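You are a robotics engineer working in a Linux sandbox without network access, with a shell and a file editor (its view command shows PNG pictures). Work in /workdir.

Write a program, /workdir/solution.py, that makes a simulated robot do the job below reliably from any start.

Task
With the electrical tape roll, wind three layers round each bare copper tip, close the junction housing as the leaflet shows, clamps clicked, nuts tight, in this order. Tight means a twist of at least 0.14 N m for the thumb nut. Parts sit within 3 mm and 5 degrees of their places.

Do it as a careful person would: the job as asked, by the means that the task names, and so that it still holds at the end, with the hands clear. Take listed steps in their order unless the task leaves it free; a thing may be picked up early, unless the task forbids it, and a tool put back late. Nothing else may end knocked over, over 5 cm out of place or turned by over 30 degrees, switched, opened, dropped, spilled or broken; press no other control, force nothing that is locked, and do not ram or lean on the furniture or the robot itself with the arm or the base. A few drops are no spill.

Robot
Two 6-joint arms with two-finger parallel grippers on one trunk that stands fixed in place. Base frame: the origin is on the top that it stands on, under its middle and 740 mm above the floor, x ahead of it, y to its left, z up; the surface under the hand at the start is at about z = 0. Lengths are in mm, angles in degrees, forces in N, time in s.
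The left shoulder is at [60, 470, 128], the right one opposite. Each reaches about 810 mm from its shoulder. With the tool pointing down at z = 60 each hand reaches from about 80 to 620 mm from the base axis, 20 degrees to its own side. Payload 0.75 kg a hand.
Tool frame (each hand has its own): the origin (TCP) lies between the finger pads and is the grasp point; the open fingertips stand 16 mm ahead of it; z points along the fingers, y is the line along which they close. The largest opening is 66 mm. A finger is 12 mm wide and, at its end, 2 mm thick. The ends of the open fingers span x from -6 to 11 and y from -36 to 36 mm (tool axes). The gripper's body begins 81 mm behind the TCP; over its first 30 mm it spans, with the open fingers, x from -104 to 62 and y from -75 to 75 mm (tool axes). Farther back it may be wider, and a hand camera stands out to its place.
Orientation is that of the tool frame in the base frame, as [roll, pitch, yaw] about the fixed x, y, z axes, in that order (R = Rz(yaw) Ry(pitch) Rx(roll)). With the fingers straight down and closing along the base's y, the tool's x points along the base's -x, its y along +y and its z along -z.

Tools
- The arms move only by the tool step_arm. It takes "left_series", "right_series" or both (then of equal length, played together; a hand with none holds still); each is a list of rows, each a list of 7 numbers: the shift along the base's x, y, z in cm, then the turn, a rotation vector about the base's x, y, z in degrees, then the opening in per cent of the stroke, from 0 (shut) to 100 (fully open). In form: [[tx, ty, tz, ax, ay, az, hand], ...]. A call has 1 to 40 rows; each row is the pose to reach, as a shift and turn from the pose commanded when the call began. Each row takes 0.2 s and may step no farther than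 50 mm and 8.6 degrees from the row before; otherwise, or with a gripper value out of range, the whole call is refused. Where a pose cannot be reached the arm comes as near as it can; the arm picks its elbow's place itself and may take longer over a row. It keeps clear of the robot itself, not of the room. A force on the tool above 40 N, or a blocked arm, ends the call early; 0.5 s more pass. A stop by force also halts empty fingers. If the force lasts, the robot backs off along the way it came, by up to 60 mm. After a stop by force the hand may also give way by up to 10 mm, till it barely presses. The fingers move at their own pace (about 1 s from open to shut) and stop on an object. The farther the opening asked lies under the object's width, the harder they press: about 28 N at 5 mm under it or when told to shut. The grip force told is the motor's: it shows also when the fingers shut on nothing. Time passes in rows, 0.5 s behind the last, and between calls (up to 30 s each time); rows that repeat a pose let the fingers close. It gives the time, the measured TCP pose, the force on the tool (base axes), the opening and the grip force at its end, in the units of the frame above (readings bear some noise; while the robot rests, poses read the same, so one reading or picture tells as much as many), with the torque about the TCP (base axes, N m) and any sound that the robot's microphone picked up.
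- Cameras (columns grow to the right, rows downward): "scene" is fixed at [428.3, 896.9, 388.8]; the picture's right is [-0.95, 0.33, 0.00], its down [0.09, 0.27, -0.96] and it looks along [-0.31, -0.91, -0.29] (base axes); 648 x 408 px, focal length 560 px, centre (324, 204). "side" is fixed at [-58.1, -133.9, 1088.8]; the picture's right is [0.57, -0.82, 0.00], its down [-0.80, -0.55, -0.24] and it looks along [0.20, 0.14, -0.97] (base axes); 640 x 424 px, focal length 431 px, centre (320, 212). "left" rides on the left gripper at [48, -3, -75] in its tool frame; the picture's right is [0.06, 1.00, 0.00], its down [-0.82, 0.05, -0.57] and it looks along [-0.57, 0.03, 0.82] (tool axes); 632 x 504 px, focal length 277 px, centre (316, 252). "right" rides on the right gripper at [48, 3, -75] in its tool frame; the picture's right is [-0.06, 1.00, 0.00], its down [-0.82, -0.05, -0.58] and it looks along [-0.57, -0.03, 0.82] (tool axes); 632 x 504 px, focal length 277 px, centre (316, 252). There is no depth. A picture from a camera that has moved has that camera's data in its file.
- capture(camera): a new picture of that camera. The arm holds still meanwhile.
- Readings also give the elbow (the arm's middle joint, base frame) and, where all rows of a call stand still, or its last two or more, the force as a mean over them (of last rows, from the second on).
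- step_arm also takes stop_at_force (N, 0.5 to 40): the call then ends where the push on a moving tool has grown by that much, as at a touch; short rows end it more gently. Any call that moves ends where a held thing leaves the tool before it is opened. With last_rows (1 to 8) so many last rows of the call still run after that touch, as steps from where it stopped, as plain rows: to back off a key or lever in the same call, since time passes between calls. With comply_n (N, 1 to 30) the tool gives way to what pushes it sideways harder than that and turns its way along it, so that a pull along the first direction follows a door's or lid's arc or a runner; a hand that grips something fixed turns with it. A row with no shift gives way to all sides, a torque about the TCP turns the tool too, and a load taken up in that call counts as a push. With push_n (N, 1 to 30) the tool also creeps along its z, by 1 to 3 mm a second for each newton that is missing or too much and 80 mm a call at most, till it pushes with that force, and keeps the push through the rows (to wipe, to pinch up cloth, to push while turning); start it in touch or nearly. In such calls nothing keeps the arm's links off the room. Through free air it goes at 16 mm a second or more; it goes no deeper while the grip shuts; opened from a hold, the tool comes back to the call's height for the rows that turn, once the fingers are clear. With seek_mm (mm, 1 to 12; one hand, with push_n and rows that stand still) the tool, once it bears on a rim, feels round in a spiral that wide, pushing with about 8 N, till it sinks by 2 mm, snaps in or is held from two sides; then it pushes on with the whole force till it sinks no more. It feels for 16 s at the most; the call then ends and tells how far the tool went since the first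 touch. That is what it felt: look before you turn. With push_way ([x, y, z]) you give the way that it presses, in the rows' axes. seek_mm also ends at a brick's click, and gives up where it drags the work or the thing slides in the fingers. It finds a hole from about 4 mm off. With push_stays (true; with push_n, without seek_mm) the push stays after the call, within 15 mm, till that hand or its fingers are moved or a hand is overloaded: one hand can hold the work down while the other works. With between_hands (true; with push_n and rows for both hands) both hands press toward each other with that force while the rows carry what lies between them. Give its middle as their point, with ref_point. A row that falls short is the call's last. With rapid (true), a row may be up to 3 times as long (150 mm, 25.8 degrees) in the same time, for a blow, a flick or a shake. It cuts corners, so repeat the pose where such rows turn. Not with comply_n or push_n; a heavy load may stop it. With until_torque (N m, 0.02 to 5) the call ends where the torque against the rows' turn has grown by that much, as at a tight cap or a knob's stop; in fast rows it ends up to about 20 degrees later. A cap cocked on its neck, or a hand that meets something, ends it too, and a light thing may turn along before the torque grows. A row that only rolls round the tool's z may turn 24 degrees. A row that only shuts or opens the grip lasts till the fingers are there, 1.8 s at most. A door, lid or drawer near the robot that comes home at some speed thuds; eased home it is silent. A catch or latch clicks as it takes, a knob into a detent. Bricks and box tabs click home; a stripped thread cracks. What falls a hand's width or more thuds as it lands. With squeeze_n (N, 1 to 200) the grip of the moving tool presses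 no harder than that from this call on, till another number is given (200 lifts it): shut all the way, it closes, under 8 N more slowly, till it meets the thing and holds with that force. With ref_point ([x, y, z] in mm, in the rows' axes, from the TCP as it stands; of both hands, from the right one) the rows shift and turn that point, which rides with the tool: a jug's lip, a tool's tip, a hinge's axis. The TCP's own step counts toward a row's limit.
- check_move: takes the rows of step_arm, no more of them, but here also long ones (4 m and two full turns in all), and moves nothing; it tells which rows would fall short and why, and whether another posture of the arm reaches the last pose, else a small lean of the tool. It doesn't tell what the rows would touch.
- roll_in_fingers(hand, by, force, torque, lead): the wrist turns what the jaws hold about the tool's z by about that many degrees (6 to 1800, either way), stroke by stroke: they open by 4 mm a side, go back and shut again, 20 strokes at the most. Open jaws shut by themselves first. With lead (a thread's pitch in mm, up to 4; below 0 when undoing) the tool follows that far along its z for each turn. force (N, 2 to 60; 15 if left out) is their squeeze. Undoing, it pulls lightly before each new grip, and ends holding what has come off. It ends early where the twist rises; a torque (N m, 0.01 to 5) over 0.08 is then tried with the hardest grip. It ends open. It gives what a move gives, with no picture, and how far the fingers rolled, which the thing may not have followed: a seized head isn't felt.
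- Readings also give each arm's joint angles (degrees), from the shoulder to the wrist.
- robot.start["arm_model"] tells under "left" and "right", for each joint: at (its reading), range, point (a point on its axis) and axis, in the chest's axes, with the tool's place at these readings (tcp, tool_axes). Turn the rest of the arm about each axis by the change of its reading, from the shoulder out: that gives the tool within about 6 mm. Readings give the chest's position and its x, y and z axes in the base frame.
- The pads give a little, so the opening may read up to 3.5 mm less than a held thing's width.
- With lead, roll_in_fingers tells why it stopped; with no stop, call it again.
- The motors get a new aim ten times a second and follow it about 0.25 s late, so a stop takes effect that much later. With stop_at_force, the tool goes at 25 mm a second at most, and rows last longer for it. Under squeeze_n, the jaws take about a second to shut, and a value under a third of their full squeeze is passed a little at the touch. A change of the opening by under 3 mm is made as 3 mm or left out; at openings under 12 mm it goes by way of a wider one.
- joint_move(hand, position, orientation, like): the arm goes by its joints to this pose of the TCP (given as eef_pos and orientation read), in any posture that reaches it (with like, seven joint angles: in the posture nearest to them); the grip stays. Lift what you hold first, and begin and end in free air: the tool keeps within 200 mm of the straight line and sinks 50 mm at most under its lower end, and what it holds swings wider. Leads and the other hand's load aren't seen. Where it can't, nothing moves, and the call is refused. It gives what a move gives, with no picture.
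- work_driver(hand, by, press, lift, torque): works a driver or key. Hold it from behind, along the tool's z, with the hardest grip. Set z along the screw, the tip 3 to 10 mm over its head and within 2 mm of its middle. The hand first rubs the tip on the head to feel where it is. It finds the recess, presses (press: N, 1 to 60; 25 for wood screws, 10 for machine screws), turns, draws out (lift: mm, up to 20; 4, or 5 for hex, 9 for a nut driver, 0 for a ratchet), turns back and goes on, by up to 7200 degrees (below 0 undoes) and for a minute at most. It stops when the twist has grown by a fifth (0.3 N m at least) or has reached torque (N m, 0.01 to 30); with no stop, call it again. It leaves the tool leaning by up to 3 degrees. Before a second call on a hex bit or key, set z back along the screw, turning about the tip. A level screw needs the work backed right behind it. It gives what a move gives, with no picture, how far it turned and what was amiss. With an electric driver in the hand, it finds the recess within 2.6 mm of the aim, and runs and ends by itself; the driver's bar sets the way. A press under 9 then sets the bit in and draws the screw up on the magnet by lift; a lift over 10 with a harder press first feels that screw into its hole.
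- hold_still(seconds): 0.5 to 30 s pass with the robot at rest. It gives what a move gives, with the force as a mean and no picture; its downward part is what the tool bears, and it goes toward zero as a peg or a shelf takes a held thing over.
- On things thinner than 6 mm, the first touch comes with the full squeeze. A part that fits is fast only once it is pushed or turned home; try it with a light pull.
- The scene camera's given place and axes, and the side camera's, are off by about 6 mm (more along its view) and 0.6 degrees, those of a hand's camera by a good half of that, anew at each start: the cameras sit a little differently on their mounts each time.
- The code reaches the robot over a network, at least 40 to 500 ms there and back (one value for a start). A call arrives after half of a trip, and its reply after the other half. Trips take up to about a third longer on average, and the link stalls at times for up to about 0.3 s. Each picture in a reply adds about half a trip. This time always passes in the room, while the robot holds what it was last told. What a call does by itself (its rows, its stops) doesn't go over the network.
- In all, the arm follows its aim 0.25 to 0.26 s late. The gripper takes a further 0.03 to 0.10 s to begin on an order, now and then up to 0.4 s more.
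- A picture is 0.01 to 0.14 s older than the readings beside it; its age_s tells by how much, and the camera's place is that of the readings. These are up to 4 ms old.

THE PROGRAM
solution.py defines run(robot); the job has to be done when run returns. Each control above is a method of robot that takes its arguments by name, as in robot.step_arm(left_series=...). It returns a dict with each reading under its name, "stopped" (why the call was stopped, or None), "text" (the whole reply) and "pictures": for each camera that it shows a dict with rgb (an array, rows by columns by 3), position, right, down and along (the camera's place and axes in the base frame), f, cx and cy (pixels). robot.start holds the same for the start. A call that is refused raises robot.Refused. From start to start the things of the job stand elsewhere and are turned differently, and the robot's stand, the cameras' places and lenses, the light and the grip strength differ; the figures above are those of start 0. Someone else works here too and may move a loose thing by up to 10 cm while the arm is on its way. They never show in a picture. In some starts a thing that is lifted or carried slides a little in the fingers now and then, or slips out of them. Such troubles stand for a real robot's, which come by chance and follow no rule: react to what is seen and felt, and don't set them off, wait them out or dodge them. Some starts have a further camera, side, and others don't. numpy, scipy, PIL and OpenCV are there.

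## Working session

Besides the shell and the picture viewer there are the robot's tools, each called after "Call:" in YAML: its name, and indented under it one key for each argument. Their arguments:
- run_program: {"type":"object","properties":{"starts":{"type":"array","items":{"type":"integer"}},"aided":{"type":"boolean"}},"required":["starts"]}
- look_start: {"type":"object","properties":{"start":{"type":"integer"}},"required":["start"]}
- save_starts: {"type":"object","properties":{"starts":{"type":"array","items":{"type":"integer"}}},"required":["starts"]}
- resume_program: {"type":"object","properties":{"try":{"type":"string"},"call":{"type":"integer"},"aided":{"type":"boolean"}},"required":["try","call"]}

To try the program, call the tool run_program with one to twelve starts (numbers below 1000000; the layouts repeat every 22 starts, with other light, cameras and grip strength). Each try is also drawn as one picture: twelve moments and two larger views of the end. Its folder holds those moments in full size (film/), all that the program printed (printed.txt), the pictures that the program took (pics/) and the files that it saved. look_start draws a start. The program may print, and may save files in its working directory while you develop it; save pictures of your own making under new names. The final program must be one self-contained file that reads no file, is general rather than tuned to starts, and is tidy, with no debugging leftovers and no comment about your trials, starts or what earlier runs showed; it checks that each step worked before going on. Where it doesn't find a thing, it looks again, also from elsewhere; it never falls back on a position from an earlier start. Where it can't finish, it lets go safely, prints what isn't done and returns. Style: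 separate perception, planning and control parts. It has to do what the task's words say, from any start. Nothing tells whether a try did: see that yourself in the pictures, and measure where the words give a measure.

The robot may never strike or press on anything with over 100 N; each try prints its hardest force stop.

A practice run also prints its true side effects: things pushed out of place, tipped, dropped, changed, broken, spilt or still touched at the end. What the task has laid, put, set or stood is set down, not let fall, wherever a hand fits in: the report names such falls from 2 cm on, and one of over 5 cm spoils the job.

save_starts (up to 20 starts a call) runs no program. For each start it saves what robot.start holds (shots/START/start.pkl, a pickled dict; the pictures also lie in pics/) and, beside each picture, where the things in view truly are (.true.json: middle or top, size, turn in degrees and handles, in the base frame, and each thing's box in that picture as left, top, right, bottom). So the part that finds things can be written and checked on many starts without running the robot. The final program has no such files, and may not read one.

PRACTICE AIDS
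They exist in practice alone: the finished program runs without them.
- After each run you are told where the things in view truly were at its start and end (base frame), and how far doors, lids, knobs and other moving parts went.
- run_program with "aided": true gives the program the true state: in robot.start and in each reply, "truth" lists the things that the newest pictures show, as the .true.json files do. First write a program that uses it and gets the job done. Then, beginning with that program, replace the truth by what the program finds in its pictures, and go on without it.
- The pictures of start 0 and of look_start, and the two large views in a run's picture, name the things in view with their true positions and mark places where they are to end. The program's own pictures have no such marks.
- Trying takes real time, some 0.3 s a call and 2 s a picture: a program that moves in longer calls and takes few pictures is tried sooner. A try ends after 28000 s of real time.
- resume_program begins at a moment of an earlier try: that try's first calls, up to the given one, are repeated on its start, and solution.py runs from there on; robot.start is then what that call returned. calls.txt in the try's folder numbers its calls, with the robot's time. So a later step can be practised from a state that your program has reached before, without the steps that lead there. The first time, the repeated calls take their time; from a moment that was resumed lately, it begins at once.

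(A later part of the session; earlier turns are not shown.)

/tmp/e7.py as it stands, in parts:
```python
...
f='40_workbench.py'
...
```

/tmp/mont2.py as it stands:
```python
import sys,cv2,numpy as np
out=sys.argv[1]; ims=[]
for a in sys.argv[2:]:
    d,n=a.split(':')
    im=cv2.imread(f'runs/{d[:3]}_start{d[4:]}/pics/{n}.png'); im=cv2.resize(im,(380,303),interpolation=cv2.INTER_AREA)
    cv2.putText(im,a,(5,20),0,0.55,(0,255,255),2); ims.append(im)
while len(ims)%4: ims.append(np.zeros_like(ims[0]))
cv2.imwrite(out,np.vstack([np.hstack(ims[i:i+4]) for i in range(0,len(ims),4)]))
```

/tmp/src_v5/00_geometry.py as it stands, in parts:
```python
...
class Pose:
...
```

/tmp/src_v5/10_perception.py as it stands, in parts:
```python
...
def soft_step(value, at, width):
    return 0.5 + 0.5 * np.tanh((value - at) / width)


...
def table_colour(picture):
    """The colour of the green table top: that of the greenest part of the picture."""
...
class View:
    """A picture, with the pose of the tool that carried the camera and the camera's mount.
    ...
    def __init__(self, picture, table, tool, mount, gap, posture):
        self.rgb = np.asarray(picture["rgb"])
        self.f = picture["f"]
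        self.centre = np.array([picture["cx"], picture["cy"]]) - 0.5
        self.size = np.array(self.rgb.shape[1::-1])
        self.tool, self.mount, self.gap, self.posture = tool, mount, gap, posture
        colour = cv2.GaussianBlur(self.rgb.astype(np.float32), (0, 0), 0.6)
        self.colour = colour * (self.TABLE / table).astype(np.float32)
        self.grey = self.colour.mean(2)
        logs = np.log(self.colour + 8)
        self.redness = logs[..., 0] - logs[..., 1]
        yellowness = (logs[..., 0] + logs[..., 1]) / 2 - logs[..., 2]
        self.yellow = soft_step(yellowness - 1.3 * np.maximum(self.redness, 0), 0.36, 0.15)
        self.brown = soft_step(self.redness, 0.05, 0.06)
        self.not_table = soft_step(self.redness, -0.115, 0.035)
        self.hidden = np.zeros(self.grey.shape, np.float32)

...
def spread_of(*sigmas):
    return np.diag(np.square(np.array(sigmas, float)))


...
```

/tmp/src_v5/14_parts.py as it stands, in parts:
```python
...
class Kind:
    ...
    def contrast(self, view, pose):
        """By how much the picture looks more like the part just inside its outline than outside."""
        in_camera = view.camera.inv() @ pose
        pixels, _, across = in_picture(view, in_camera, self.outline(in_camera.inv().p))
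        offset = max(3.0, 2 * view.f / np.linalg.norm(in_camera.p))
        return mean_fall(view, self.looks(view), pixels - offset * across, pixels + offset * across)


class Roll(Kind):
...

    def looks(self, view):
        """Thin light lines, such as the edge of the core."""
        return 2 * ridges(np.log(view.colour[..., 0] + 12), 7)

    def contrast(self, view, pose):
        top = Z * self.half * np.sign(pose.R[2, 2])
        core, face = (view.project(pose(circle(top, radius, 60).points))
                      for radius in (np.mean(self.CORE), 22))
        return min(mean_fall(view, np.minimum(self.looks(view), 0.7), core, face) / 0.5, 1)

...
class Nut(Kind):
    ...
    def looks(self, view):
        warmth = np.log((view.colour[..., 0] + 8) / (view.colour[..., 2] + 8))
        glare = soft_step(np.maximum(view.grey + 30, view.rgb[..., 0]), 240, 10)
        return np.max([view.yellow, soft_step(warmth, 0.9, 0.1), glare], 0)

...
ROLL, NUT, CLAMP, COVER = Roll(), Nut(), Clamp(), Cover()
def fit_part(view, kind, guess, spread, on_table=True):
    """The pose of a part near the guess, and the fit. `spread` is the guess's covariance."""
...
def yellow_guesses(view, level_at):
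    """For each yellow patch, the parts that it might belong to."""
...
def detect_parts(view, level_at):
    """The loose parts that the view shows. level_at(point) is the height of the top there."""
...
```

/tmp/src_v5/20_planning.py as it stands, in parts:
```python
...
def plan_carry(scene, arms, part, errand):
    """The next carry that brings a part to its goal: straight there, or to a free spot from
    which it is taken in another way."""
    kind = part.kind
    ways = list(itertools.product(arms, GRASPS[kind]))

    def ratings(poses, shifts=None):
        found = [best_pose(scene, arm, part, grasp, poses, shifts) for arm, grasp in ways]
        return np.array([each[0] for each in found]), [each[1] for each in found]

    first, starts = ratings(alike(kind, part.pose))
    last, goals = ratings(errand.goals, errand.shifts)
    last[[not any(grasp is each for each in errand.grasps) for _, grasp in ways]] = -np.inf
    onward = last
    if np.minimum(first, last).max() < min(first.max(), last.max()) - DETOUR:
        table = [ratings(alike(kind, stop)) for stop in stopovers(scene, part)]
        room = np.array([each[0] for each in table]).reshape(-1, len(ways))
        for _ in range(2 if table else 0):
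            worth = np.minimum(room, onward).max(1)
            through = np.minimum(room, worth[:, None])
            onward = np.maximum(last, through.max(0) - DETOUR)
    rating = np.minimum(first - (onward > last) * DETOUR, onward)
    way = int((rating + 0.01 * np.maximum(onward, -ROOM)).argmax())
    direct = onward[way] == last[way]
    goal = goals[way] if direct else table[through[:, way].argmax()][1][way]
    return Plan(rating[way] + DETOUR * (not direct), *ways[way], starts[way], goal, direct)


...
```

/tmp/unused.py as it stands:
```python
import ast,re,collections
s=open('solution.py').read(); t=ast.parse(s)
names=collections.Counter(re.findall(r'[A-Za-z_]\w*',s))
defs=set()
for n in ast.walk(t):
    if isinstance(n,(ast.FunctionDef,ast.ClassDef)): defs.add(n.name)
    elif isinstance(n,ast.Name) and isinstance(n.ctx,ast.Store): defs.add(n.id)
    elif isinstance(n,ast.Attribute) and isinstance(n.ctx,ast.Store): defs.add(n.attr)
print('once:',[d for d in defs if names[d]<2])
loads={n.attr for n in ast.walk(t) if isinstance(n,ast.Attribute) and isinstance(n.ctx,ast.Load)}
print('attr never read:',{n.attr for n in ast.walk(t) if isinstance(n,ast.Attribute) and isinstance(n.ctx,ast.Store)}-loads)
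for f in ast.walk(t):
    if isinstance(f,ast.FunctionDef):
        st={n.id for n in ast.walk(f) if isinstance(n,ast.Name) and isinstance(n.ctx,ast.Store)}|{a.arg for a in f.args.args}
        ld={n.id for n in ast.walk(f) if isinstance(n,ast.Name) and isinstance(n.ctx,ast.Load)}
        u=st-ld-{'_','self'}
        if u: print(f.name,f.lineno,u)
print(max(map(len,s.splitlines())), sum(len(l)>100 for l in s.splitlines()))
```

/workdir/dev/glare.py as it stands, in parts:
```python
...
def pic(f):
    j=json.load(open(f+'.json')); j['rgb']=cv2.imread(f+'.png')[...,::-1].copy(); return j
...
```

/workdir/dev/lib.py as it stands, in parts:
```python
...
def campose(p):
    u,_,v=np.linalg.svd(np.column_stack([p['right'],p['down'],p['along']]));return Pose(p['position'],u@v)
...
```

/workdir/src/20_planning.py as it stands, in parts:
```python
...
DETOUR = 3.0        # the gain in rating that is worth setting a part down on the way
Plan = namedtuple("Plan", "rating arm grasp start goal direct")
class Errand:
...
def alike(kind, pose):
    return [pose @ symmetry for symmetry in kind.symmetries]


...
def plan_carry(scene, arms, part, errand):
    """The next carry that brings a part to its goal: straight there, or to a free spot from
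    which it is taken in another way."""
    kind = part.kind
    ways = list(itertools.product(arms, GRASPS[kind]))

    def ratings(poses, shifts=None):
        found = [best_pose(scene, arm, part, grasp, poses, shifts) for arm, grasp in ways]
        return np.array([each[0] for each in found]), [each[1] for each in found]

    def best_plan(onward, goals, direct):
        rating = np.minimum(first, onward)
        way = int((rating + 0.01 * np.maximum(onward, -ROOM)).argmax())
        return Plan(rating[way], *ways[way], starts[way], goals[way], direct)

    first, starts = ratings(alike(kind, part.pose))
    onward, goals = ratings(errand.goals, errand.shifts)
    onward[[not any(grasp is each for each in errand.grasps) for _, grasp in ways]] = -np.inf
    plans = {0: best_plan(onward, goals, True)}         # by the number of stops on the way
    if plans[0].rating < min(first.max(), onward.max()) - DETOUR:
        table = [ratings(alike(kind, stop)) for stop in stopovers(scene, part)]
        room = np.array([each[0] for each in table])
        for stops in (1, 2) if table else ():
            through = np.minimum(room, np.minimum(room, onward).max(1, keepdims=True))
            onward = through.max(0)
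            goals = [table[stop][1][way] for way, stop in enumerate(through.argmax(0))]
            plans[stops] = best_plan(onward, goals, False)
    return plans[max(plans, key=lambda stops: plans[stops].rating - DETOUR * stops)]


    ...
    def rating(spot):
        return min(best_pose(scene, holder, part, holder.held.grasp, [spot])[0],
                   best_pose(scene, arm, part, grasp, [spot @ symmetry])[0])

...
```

View /tmp/g2.png

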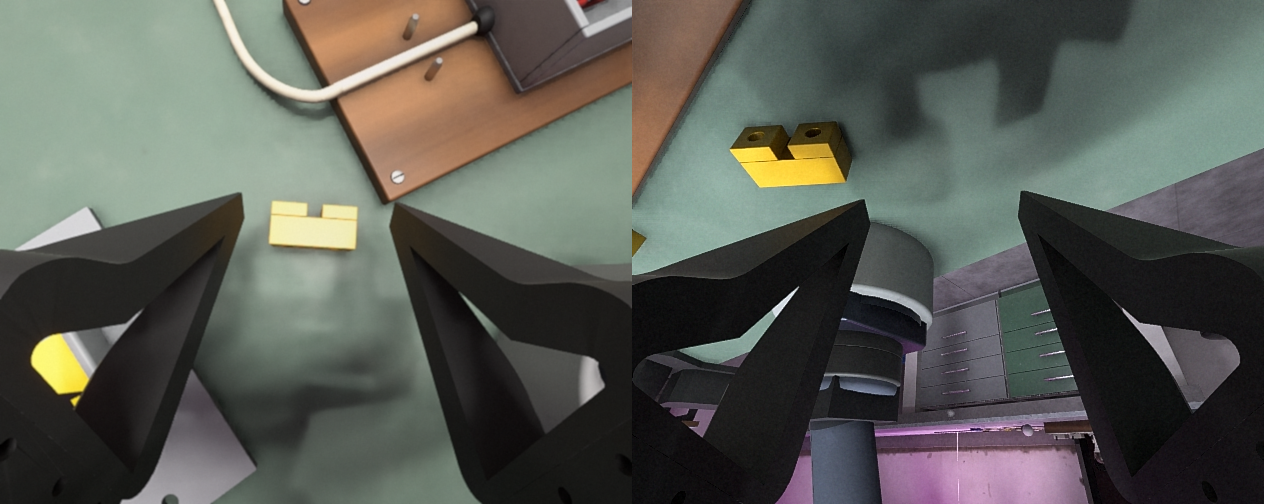

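```bash
cd /workdir && cat > dev/glare2.py <<'E'
exec(open('dev/glare.py').read().split("def glare_views")[0])
d='runs/034_start147/pics/'
T=np.median([table_colour(pic(f[:-5])) for f in sorted(glob.glob(d+'0*_left.json'))],axis=0)
p=pic(d+'427_left'); v=View(p,T,campose(p),Pose(),54,None)
print(T)
logs=np.log(v.colour+8); yl=(logs[...,0]+logs[...,1])/2-logs[...,2]
for name,(x,y) in dict(clamp=(313,235),clamp2=(280,210),lead=(300,95),lead2=(420,50),table=(100,100),board=(380,100),cover=(60,235),label=(55,360),screw=(398,177)).items():
    print(name,v.rgb[y,x],v.colour[y,x],'yl %.2f red %.2f yellow %.2f nut %.2f'%(yl[y,x],v.redness[y,x],v.yellow[y,x],NUT.looks(v)[y,x]))
for gs in yellow_guesses(v,lambda p:0):
    for k,g in gs:
        if k is CLAMP:
            pose,fit=fit_part(v,k,g,spread_of(4.5,4.5,2.5,.7,.7,10)); print(g.p,fit.support,fit.count,fit.x,k.contrast(v,pose))
print([(s.kind.name,s.score) for s in detect_parts(v,lambda p:0)])
E
python dev/glare2.py
```

```text
[145.52 160.98 146.48]
clamp [243 238 190] [163.33 180.22 139.74] yl 0.20 red -0.09 yellow 0.10 nut 0.65
clamp2 [246 241 177] [165.22 182.3  130.18] yl 0.27 red -0.09 yellow 0.24 nut 0.77
lead [242 233 215] [162.33 175.49 157.56] yl 0.07 red -0.07 yellow 0.02 nut 0.60
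lead2 [238 234 227] [160.22 176.89 167.02] yl 0.01 red -0.09 yellow 0.01 nut 0.40
table [151 174 155] [101.88 131.87 114.51] yl 0.01 red -0.24 yellow 0.01 nut 0.01
board [203 150 110] [136.99 113.76  81.19] yl 0.40 red 0.17 yellow 0.08 nut 0.08
cover [212 212 214] [143.15 160.83 158.12] yl -0.04 red -0.11 yellow 0.00 nut 0.00
label [252 248 118] [169.84 187.61  87.04] yl 0.67 red -0.10 yellow 0.99 nut 0.99
screw [217 213 209] [142.39 157.2  150.09] yl -0.00 red -0.09 yellow 0.01 nut 0.01
[126.27  97.89  10.  ] 0.6344086021505376 118 [-1.03  0.4  -3.53 -1.46 -2.63  0.55] 0.19135357783390924
[126.27  97.89   8.  ] 0.6350710900473934 134 [ 0.58 -0.51 -0.83 -1.32 -2.31  0.51] 0.1772738903552502
[126.27  97.89   8.  ] 0.9239130434782609 170 [ 0.47 -0.6  -0.43 -1.5  -2.47  0.63] 0.2239984854673728
[126.27  97.89  10.  ] 0.4732510288065844 115 [-1.02  0.34 -3.36 -1.53 -2.45  0.49] 0.19799836002179047
[]
```

```bash
cd /workdir && python - <<'E'
p='src/10_perception.py'
s=open(p).read()
s=s.replace('''        yellowness = (logs[..., 0] + logs[..., 1]) / 2 - logs[..., 2]
        self.yellow = soft_step(yellowness - 1.3 * np.maximum(self.redness, 0), 0.36, 0.15)
''','''        self.yellowness = logs[..., :2].mean(2) - logs[..., 2] - 1.3 * np.maximum(self.redness, 0)
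        self.yellow = soft_step(self.yellowness, 0.36, 0.15)
''')
open(p,'w').write(s)
p='src/14_parts.py'
s=open(p).read()
old='''    def looks(self, view):
        return view.yellow

    def stages(self, view, reaches, on_table, scale):
        return ([(self.outline, reach, view.yellow) for reach in reaches]
                + [(self.details, 2, None)])
'''
new='''    def looks(self, view):
        """Yellow, which may be pale where it glares."""
        pale = soft_step(view.yellowness, 0.14, 0.04) * soft_step(view.rgb[..., 1], 220.0, 10)
        return np.maximum(view.yellow, pale, dtype=np.float32)

    def stages(self, view, reaches, on_table, scale):
        yellow = self.looks(view)
        return [(self.outline, reach, yellow) for reach in reaches] + [(self.details, 2, None)]
'''
assert old in s
open(p,'w').write(s.replace(old,new))
E
python dev/glare2.py | tail -5
cat > dev/pale.py <<'E'
exec(open('dev/glare.py').read().split("def glare_views")[0])
out=[]
for d in sorted(glob.glob('runs/03[34]_start*/pics/')):
    for h in('left','right'):
        T=np.median([table_colour(pic(f[:-5])) for f in sorted(glob.glob(d+f'0*_{h}.json'))[:12]],axis=0)
        best=(0,None)
        for f in sorted(glob.glob(d+f'*_{h}.png')):
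            rgb=cv2.imread(f)[::2,::2,::-1]
            v=View(dict(rgb=rgb,f=1,cx=0,cy=0),T,None,None,0,None)
            n=int(((CLAMP.looks(v)-v.yellow)>0.3).sum()*4)
            out.append((n,f,T))
out.sort(key=lambda e:-e[0])
print(len(out),[sum(n>k for n,_,_ in out) for k in(50,200,1000,5000)])
seen={};ims=[]
for n,f,T in out:
    k=f.split('/')[1]
    if seen.get(k,0)>=1: continue
    seen[k]=1
    rgb=cv2.imread(f)[...,::-1].copy(); v=View(dict(rgb=rgb,f=1,cx=0,cy=0),T,None,None,0,None)
    m=(CLAMP.looks(v)-v.yellow)>0.3; im=rgb[...,::-1].copy(); im[m]=(255,0,255)
    im=cv2.resize(im,(380,303),interpolation=cv2.INTER_AREA); cv2.putText(im,k[-3:]+' '+f.split('/')[-1][:-4]+' %d'%n,(5,20),0,.55,(0,255,255),2); ims.append(im)
    if len(ims)==12: break
cv2.imwrite('/tmp/pale.png',np.vstack([np.hstack(ims[i:i+4]) for i in range(0,12,4)]))
E
time python dev/pale.py
```

```text
[126.27  97.89  10.  ] 0.5372340425531915 101 [-0.98  0.39 -3.64 -1.4  -2.58  0.4 ] 0.6704594396775768
[126.27  97.89   8.  ] 0.5545023696682464 117 [ 0.66 -0.5  -1.11 -1.28 -2.28  0.5 ] 0.6935701170167723
[126.27  97.89   8.  ] 0.8586956521739131 158 [ 0.47 -0.6  -0.45 -1.53 -2.44  0.61] 0.8963497846554487
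[126.27  97.89  10.  ] 0.4567901234567901 111 [-0.99  0.3  -3.4  -1.5  -2.34  0.52] 0.7259591272635053
[('lead clamp', np.float64(0.8527803628156323))]
3391 [427, 226, 50, 2]
real	1m46.830s
user	0m52.974s
sys	0m2.575s
```

View /tmp/pale.png

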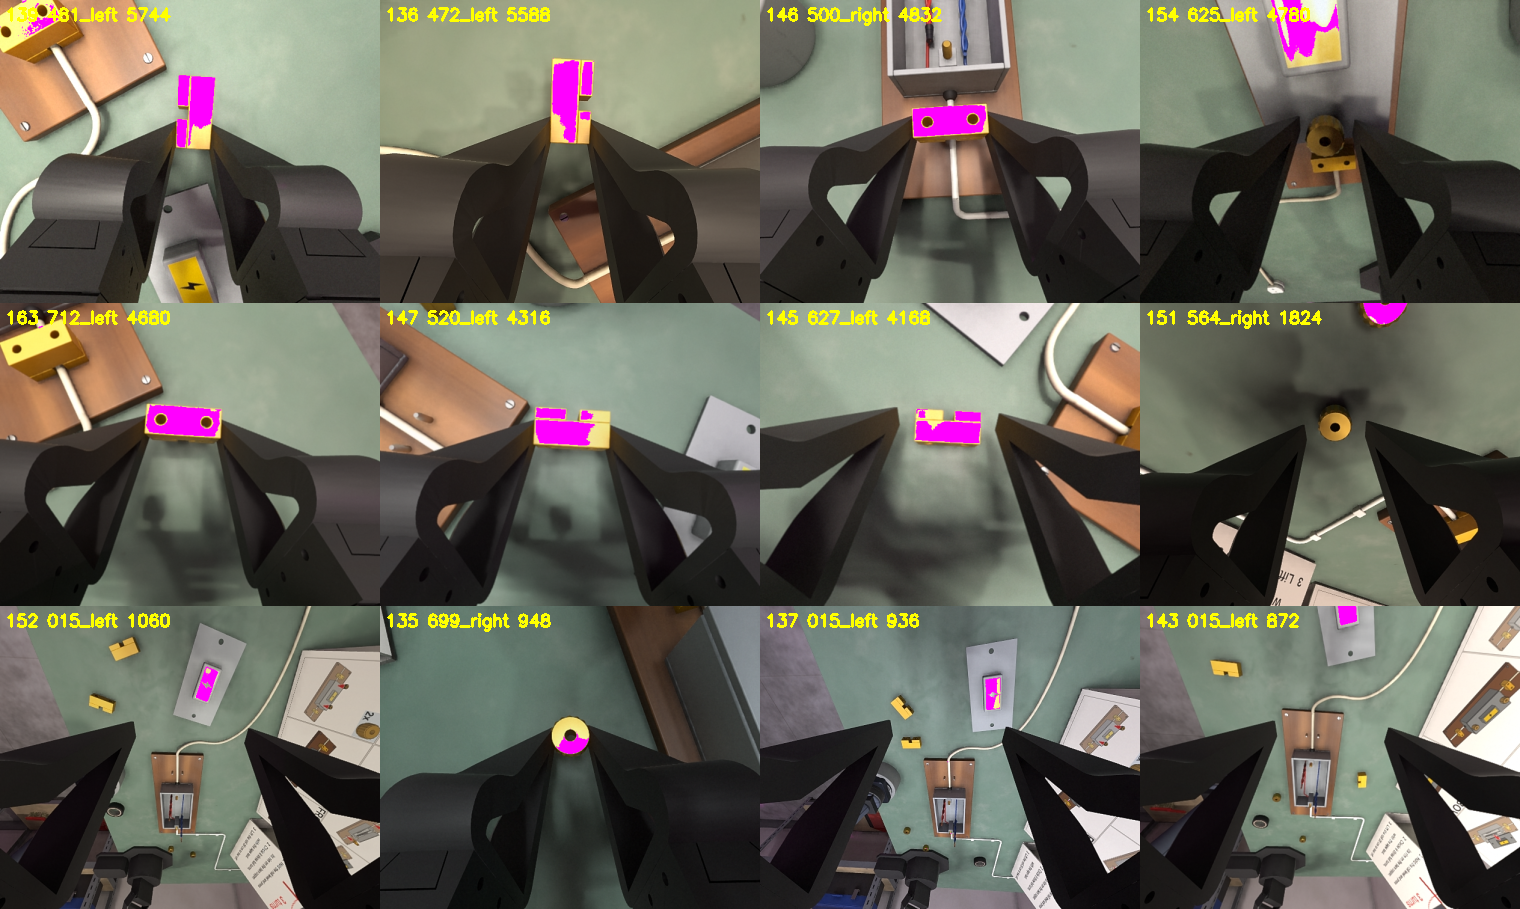

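```bash
cd /workdir && cp /tmp/src_v5/14_parts.py /tmp/src_v5/10_perception.py src/ && python - <<'E'
p='src/10_perception.py'
s=open(p).read()
old='''        yellowness = (logs[..., 0] + logs[..., 1]) / 2 - logs[..., 2]
        self.yellow = soft_step(yellowness - 1.3 * np.maximum(self.redness, 0), 0.36, 0.15)
'''
new='''        yellowness = logs[..., :2].mean(2) - logs[..., 2] - 1.3 * np.maximum(self.redness, 0)
        bleached = soft_step(yellowness, 0.14, 0.04) * soft_step(colour[..., 1], 220, 10)
        self.yellow = np.maximum(soft_step(yellowness, 0.36, 0.15), bleached)
'''
assert old in s
open(p,'w').write(s.replace(old,new))
E
grep -n "\.yellow" src/*.py
cat > dev/pale2.py <<'E'
exec(open('dev/glare.py').read().split("def glare_views")[0])
import copy
n_all=0
for d in sorted(glob.glob('runs/03[234]_start*/pics/')):
    for h in('left','right'):
        T=np.median([table_colour(pic(f[:-5])) for f in sorted(glob.glob(d+f'0*_{h}.json'))[:12]],axis=0)
        c=[]
        for f in sorted(glob.glob(d+f'*_{h}.png')):
            rgb=cv2.imread(f)[::3,::3,::-1]
            v=View(dict(rgb=rgb,f=1,cx=0,cy=0),T,None,None,0,None)
            logs=np.log(v.colour+8); old=soft_step(logs[...,:2].mean(2)-logs[...,2]-1.3*np.maximum(v.redness,0),.36,.15)
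            n=((v.yellow-old)>0.3).sum()*9
            if n>300:c.append(f)
        for f in c[::max(1,len(c)//3)][:4]:
            p=pic(f[:-4]); v=View(p,T,campose(p),Pose(),60,None)
            new=detect_parts(v,lambda p:0)
            logs=np.log(v.colour+8); v.yellow=soft_step(logs[...,:2].mean(2)-logs[...,2]-1.3*np.maximum(v.redness,0),.36,.15)
            old=detect_parts(v,lambda p:0)
            fmt=lambda S:[(s.kind.name[-5:],round(float(s.score),2)) for s in S]
            n_all+=1
            if [s.kind for s in old]!=[s.kind for s in new] or any(abs(a.score-b.score)>.08 for a,b in zip(old,new)): print(f[5:],fmt(old),'->',fmt(new),flush=True)
print(n_all)
E
time python dev/pale2.py
```

```text
src/10_perception.py:50:        self.yellow = np.maximum(soft_step(yellowness, 0.36, 0.15), bleached)
src/14_parts.py:112:        return np.max([view.yellow, soft_step(warmth, 0.9, 0.1), glare], 0)
src/14_parts.py:144:        return view.yellow
src/14_parts.py:147:        return ([(self.outline, reach, view.yellow) for reach in reaches]
src/14_parts.py:177:        return ([(self.label, reach, view.yellow) for reach in reaches]
033_start140/pics/015_left.png [('clamp', 0.72), ('clamp', 0.7), ('b nut', 0.8)] -> [('clamp', 0.72), ('cover', 0.78), ('clamp', 0.7), ('b nut', 0.8)]
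034_start145/pics/010_left.png [('clamp', 0.41)] -> [('clamp', 0.49), ('clamp', 0.44)]
034_start146/pics/407_left.png [('clamp', 0.67)] -> [('clamp', 0.82)]
034_start147/pics/428_left.png [] -> [('clamp', 0.96)]
034_start147/pics/513_left.png [] -> [('clamp', 0.87)]
034_start152/pics/015_left.png [('clamp', 0.81), ('clamp', 0.8)] -> [('clamp', 0.81), ('cover', 0.75), ('clamp', 0.8)]
034_start163/pics/637_left.png [('clamp', 0.93)] -> [('clamp', 0.93), ('clamp', 0.66)]
95
real	3m35.861s
user	1m59.220s
sys	0m3.837s
```

```bash
cd /workdir && python /tmp/mont2.py /tmp/g3.png 034_145:010_left 034_163:637_left 034_147:513_left 033_140:015_left; cat /tmp/plans_old.txt | wc -l; cat /tmp/plans_new.txt | wc -l
```

```text
5
5
```

View /tmp/g3.png

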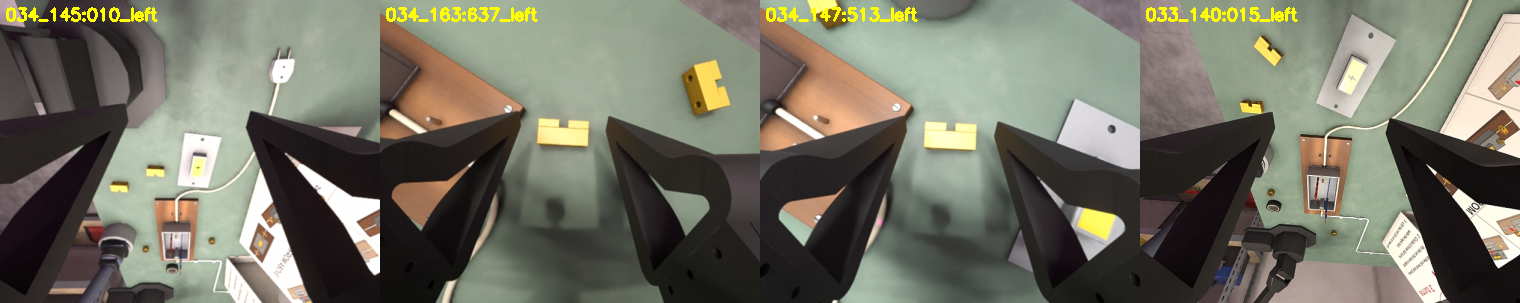

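```bash
sleep 560; wc -l /tmp/plans_old.txt /tmp/plans_new.txt
```

```text
  14 /tmp/plans_old.txt
  15 /tmp/plans_new.txt
  29 total
```

```bash
for i in $(seq 56); do pgrep -f "plans" >/dev/null || break; sleep 10; done; wc -l /tmp/plans_old.txt /tmp/plans_new.txt; python - <<'E'
import re
o={l.split()[0]:l for l in open('/tmp/plans_old.txt')};n={l.split()[0]:l for l in open('/tmp/plans_new.txt')}
for k in o:
    if k not in n: continue
    A,B=[re.sub(r' \d+s$','',x.strip()).split(' | ') for x in(o[k],n[k])]
    for a,b in zip(A,B):
        if re.sub(r'([LR])-?\d+/',r'\1/',a)!=re.sub(r'([LR])-?\d+/',r'\1/',b): print(k,'OLD',a,'\n   NEW',b)
print(sum(l.count('@') for l in o.values()),sum(l.count('@') for l in n.values()),sum('LOOP' in l for l in o.values()),sum('LOOP' in l for l in n.values()))
E
```

```text
  22 /tmp/plans_old.txt
  22 /tmp/plans_new.txt
  44 total
0 OLD L7/w40,t1>1@300,-40+R7/w40,t50>40@200,-220+R11/w40,t1>1 
   NEW L7/w40,t1>1@300,-40+R7/w40,t40>50
1 OLD L7/w20,t28>28@300,160+L7/w40,t40>50@300,80+R10/w40,t20>20 
   NEW L7/w20,t28>28@300,160+R7/w40,t40>50
5 OLD L7/w40,t1>1@100,200+L8/w40,t50>40@100,200+L11/w40,t1>1 
   NEW R8/w40,t20>20@300,-220+R8/w40,t50>40@200,-320+R11/w40,t1>1
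5 OLD R7/w40,t20>20@300,-220+R7/w40,t40>50 
   NEW L7/w40,t40>50@100,160+R8/w40,t20>20
7 OLD L7/w40,t1>1@300,160+L7/w40,t40>50@300,160+L11/w40,t1>1 
   NEW L7/w40,t1>1@300,160+L7/w40,t40>50
7 OLD L6/w20,t28>28@300,160+L7/w40,t40>50@300,160+L9/w40,t20>20 
   NEW L6/w20,t28>28@300,160+R7/w40,t40>50
7 OLD R7/w22,t1>1 
   NEW R10/w22,t12>12@300,0+L10/w22,t1>1
8 OLD L8/w40,t50>40@300,-60+R11/w40,t1>1 
   NEW L8/w40,t20>20@300,20+L8/w40,t50>40@100,120+L11/w40,t1>1
8 OLD L7/w40,t20>20@300,100+R7/w40,t40>50 
   NEW L8/w40,t50>40@100,120+R9/w40,t20>20
9 OLD L7/w40,t1>1@160,220+L7/w40,t50>40@160,220+L11/w40,t1>1 
   NEW L6/w40,t40>50
9 OLD L6/w40,t40>50@300,160+L9/w40,t20>20 
   NEW L7/w40,t20>20@300,-80+R7/w40,t40>50
10 OLD L6/w20,t28>28@300,160+L7/w40,t40>50@160,220+L9/w40,t20>20 
   NEW L6/w20,t28>28@300,160+R7/w40,t40>50
11 OLD L7/w40,t1>1@320,220+L7/w40,t40>50@140,220+L11/w40,t1>1 
   NEW L7/w40,t1>1@300,160+L7/w40,t40>50
11 OLD R7/w40,t1>1@300,-160+R7/w40,t40>50@240,-220+R11/w40,t1>1 
   NEW L7/w40,t20>20@300,-80+R7/w40,t40>50
12 OLD L7/w40,t1>1@100,160+L8/w40,t50>40@100,160+L11/w40,t1>1 
   NEW L8/w40,t20>20@280,100+R8/w40,t50>40@240,-320+R11/w40,t1>1
13 OLD L7/w40,t20>20@300,-100+R7/w40,t50>40@300,-260+R11/w40,t1>1 
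   NEW L7/w40,t20>20@300,-100+R7/w40,t40>50
14 OLD L7/w40,t1>1@300,160+L7/w40,t40>50@240,220+L11/w40,t1>1 
   NEW L5/w40,t40>50
14 OLD L6/w20,t28>28@300,160+L8/w40,t50>40@300,160+L9/w40,t20>20 
   NEW R7/w40,t1>1@300,-160+R7/w40,t40>50
15 OLD L7/w40,t1>1@200,120+L8/w40,t50>40@120,120+L11/w40,t1>1 
   NEW R9/w40,t1>1@300,20+L9/w40,t50>40@240,180+L11/w40,t1>1
15 OLD R7/w40,t1>1@300,-220+R7/w40,t40>50 
   NEW R7/w40,t20>20@300,-220+R7/w40,t40>50
16 OLD R7/w40,t20>20@300,-160+R7/w40,t40>50@300,-160+R11/w40,t1>1 
   NEW R7/w40,t20>20@300,-160+R7/w40,t40>50
17 OLD L7/w40,t1>1@300,160+L7/w40,t40>50@300,160+L11/w40,t1>1 
   NEW L7/w40,t1>1@300,160+L7/w40,t40>50
17 OLD L7/w40,t20>20@300,-80+R7/w40,t50>40@300,-160+R11/w40,t1>1 
   NEW L7/w40,t20>20@300,-80+R7/w40,t40>50
18 OLD L8/w40,t50>40@280,240+L10/w40,t1>1 
   NEW L7/w40,t40>50
19 OLD L8/w40,t50>40@300,160+L11/w40,t1>1 
   NEW L7/w40,t40>50
19 OLD L7/w40,t20>20@300,-80+R7/w40,t50>40@300,-160+R11/w40,t1>1 
   NEW L7/w40,t20>20@300,-80+R7/w40,t40>50
20 OLD L7/w40,t1>1@320,180+L7/w40,t40>50@120,120+L11/w40,t1>1 
   NEW L8/w40,t1>1@300,20+L8/w40,t50>40@120,120+L11/w40,t1>1
21 OLD L7/w40,t1>1@300,160+L7/w40,t40>50@300,160+L11/w40,t1>1 
   NEW L7/w40,t1>1@300,160+L7/w40,t40>50
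69 51 0 0
```

```bash
cd /workdir && cp /tmp/src_v5/20_planning.py src/ && python - <<'E'
p='src/20_planning.py'
s=open(p).read()
old1='''    first, starts = ratings(alike(kind, part.pose))
'''
new1='''    def worth(room):
        """The rating of each way, with this much room where it takes the part."""
        return np.maximum(np.minimum(room, last), np.minimum(room - DETOUR, onward))

'''+old1
old2='''            worth = np.minimum(room, onward).max(1)
            through = np.minimum(room, worth[:, None])
'''
new2='''            through = np.minimum(room, worth(room).max(1, keepdims=True))
'''
old3='''    rating = np.minimum(first - (onward > last) * DETOUR, onward)
'''
new3='''    rating = worth(first)
'''
old4='''    return Plan(rating[way] + DETOUR * (not direct), *ways[way], starts[way], goal, direct)
'''
new4='''    least_room = min(first[way], rating[way] + DETOUR * (not direct))
    return Plan(least_room, *ways[way], starts[way], goal, direct)
'''
for a,b in((old1,new1),(old2,new2),(old3,new3),(old4,new4)):
    assert s.count(a)==1; s=s.replace(a,b)
open(p,'w').write(s)
E
(OMP_NUM_THREADS=1 python dev/plans.py $(seq 0 10) > /tmp/pn_a.txt 2>&1 &) ; OMP_NUM_THREADS=1 timeout 570 tail -f /dev/null & OMP_NUM_THREADS=1 python dev/plans.py $(seq 11 21) > /tmp/pn_b.txt 2>&1; wc -l /tmp/pn_?.txt
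```

```text
Still running in the background as job /tmp/bash_jobs.1000/fcc763d09219 (pid 12159).
```

```bash
for i in $(seq 56); do [ $(cat /tmp/pn_?.txt | wc -l) -ge 22 ] && break; sleep 10; done; cat /tmp/pn_?.txt > /tmp/plans_new.txt; cat > /tmp/cmpp.py <<'E'
import re
o={l.split()[0]:l for l in open('/tmp/plans_old.txt')};n={l.split()[0]:l for l in open('/tmp/plans_new.txt')}
for k in o:
    if k not in n: continue
    A,B=[re.sub(r' \d+s$','',x.strip()).split(' | ') for x in(o[k],n[k])]
    for a,b in zip(A,B):
        if re.sub(r'([LR])-?\d+/',r'\1/',a)!=re.sub(r'([LR])-?\d+/',r'\1/',b): print(k,'OLD',a,'\n   NEW',b)
print(len(n),sum(l.count('@') for l in o.values()),sum(l.count('@') for l in n.values()),sum('LOOP' in l for l in o.values()),sum('LOOP' in l for l in n.values()))
print('tilted fits',[sum(len(re.findall(r'>[45]0 \|',l)) for l in d.values()) for d in(o,n)])
E
python /tmp/cmpp.py
```

```text
0 OLD L7/w40,t1>1@300,-40+R7/w40,t50>40@200,-220+R11/w40,t1>1 
   NEW L7/w40,t1>1@300,-40+R7/w40,t40>50@200,-220+R11/w40,t1>1
1 OLD L7/w20,t28>28@300,160+L7/w40,t40>50@300,80+R10/w40,t20>20 
   NEW L7/w20,t28>28@300,160+R7/w40,t40>50@240,-220+R11/w40,t1>1
5 OLD L7/w40,t1>1@100,200+L8/w40,t50>40@100,200+L11/w40,t1>1 
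   NEW L6/w40,t40>50@100,200+L11/w40,t1>1
7 OLD L6/w20,t28>28@300,160+L7/w40,t40>50@300,160+L9/w40,t20>20 
   NEW L6/w20,t28>28@300,160+R7/w40,t40>50@300,-160+R11/w40,t1>1
9 OLD L7/w40,t1>1@160,220+L7/w40,t50>40@160,220+L11/w40,t1>1 
   NEW L6/w40,t40>50@240,220+L11/w40,t1>1
9 OLD L6/w40,t40>50@300,160+L9/w40,t20>20 
   NEW L7/w40,t20>20@300,-80+R7/w40,t40>50@160,-220+R11/w40,t1>1
10 OLD L6/w20,t28>28@300,160+L7/w40,t40>50@160,220+L9/w40,t20>20 
   NEW L6/w20,t28>28@300,160+R7/w40,t40>50@240,-220+R11/w40,t1>1
11 OLD L7/w40,t1>1@320,220+L7/w40,t40>50@140,220+L11/w40,t1>1 
   NEW L7/w40,t1>1@300,160+L7/w40,t40>50
11 OLD R7/w40,t1>1@300,-160+R7/w40,t40>50@240,-220+R11/w40,t1>1 
   NEW L7/w40,t20>20@300,-80+R7/w40,t40>50@240,-220+R11/w40,t1>1
12 OLD L7/w40,t1>1@100,160+L8/w40,t50>40@100,160+L11/w40,t1>1 
   NEW L5/w40,t20>20@280,100+R8/w40,t50>40@240,-320+R11/w40,t1>1
13 OLD L7/w40,t20>20@300,-100+R7/w40,t50>40@300,-260+R11/w40,t1>1 
   NEW L7/w40,t20>20@300,-100+R7/w40,t40>50@240,-220+R11/w40,t1>1
15 OLD L7/w40,t1>1@200,120+L8/w40,t50>40@120,120+L11/w40,t1>1 
   NEW R6/w40,t1>1@300,20+L9/w40,t50>40@240,180+L11/w40,t1>1
15 OLD R7/w40,t1>1@300,-220+R7/w40,t40>50 
   NEW R7/w40,t20>20@300,-220+R7/w40,t40>50
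17 OLD L7/w40,t20>20@300,-80+R7/w40,t50>40@300,-160+R11/w40,t1>1 
   NEW L7/w40,t20>20@300,-80+R7/w40,t40>50@240,-220+R11/w40,t1>1
18 OLD L8/w40,t50>40@280,240+L10/w40,t1>1 
   NEW L7/w40,t40>50@300,160+L11/w40,t1>1
19 OLD L8/w40,t50>40@300,160+L11/w40,t1>1 
   NEW L7/w40,t40>50@300,160+L11/w40,t1>1
19 OLD L7/w40,t20>20@300,-80+R7/w40,t50>40@300,-160+R11/w40,t1>1 
   NEW L7/w40,t20>20@300,-80+R7/w40,t40>50@300,-160+R11/w40,t1>1
20 OLD L7/w40,t1>1@320,180+L7/w40,t40>50@120,120+L11/w40,t1>1 
   NEW L5/w40,t1>1@300,20+L8/w40,t50>40@120,120+L11/w40,t1>1
22 69 67 0 0
tilted fits [13, 14]
```

```bash
cd /workdir && sed -n 223,256p src/20_planning.py && ./build.sh && python /tmp/unused.py; awk 'length>100' solution.py | wc -l; cp solution.py /tmp/final_v6.py; cp -r src /tmp/src_v6; diff /tmp/final_v4.py solution.py
```

```text
def plan_carry(scene, arms, part, errand):
    """The next carry that brings a part to its goal: straight there, or to a free spot from
    which it is taken in another way."""
    kind = part.kind
    ways = list(itertools.product(arms, GRASPS[kind]))

    def ratings(poses, shifts=None):
        found = [best_pose(scene, arm, part, grasp, poses, shifts) for arm, grasp in ways]
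        return np.array([each[0] for each in found]), [each[1] for each in found]

    def worth(room):
        """The rating of each way, with this much room where it takes the part."""
        return np.maximum(np.minimum(room, last), np.minimum(room - DETOUR, onward))

    first, starts = ratings(alike(kind, part.pose))
    last, goals = ratings(errand.goals, errand.shifts)
    last[[not any(grasp is each for each in errand.grasps) for _, grasp in ways]] = -np.inf
    onward = last
    if np.minimum(first, last).max() < min(first.max(), last.max()) - DETOUR:
        table = [ratings(alike(kind, stop)) for stop in stopovers(scene, part)]
        room = np.array([each[0] for each in table]).reshape(-1, len(ways))
        for _ in range(2 if table else 0):
            through = np.minimum(room, worth(room).max(1, keepdims=True))
            onward = np.maximum(last, through.max(0) - DETOUR)
    rating = worth(first)
    way = int((rating + 0.01 * np.maximum(onward, -ROOM)).argmax())
    direct = onward[way] == last[way]
    goal = goals[way] if direct else table[through[:, way].argmax()][1][way]
    least_room = min(first[way], rating[way] + DETOUR * (not direct))
    return Plan(least_room, *ways[way], starts[way], goal, direct)


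def choose_carry(scene, arms, parts, errand):
    """The part to take next and its plan: one that lies about on the housing, else the easiest."""
once: ['__matmul__', '__call__']
attr never read: set()
stages 648 {'on_table', 'scale'}
label 664 {'eye'}
stages 678 {'scale'}
100 0
0
225,226c225,227
<         yellowness = (logs[..., 0] + logs[..., 1]) / 2 - logs[..., 2]
<         self.yellow = soft_step(yellowness - 1.3 * np.maximum(self.redness, 0), 0.36, 0.15)
---
>         yellowness = logs[..., :2].mean(2) - logs[..., 2] - 1.3 * np.maximum(self.redness, 0)
>         bleached = soft_step(yellowness, 0.14, 0.04) * soft_step(colour[..., 1], 220, 10)
>         self.yellow = np.maximum(soft_step(yellowness, 0.36, 0.15), bleached)
563,564c564
<         core = self.looks(view) * (1 if scale < 1.8 else view.brown)
<         stages = [(self.core, reach, core) for reach in reaches + [3]]
---
>         lines = self.looks(view)
566,567c566,570
<             return stages
<         return stages + [(lambda eye: joined([self.core(eye), self.outline(eye)]), 2, None)]
---
>             return [(self.core, reach, lines) for reach in reaches + [3]]
>         # From close by the core's brown tells it from glints, unless glare has bleached it.
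>         core = np.maximum(lines * view.brown, np.minimum(lines, 0.45 if on_table else 0))
>         return ([(self.core, reach, core) for reach in reaches + [3]]
>                 + [(lambda eye: joined([self.core(eye), self.outline(eye)]), 2, None)])
1163a1167,1170
>     def worth(room):
>         """The rating of each way, with this much room where it takes the part."""
>         return np.maximum(np.minimum(room, last), np.minimum(room - DETOUR, onward))
> 
1172,1173c1179
<             worth = np.minimum(room, onward).max(1)
<             through = np.minimum(room, worth[:, None])
---
>             through = np.minimum(room, worth(room).max(1, keepdims=True))
1175c1181
<     rating = np.minimum(first - (onward > last) * DETOUR, onward)
---
>     rating = worth(first)
1179c1185,1186
<     return Plan(rating[way] + DETOUR * (not direct), *ways[way], starts[way], goal, direct)
---
>     least_room = min(first[way], rating[way] + DETOUR * (not direct))
>     return Plan(least_room, *ways[way], starts[way], goal, direct)
```

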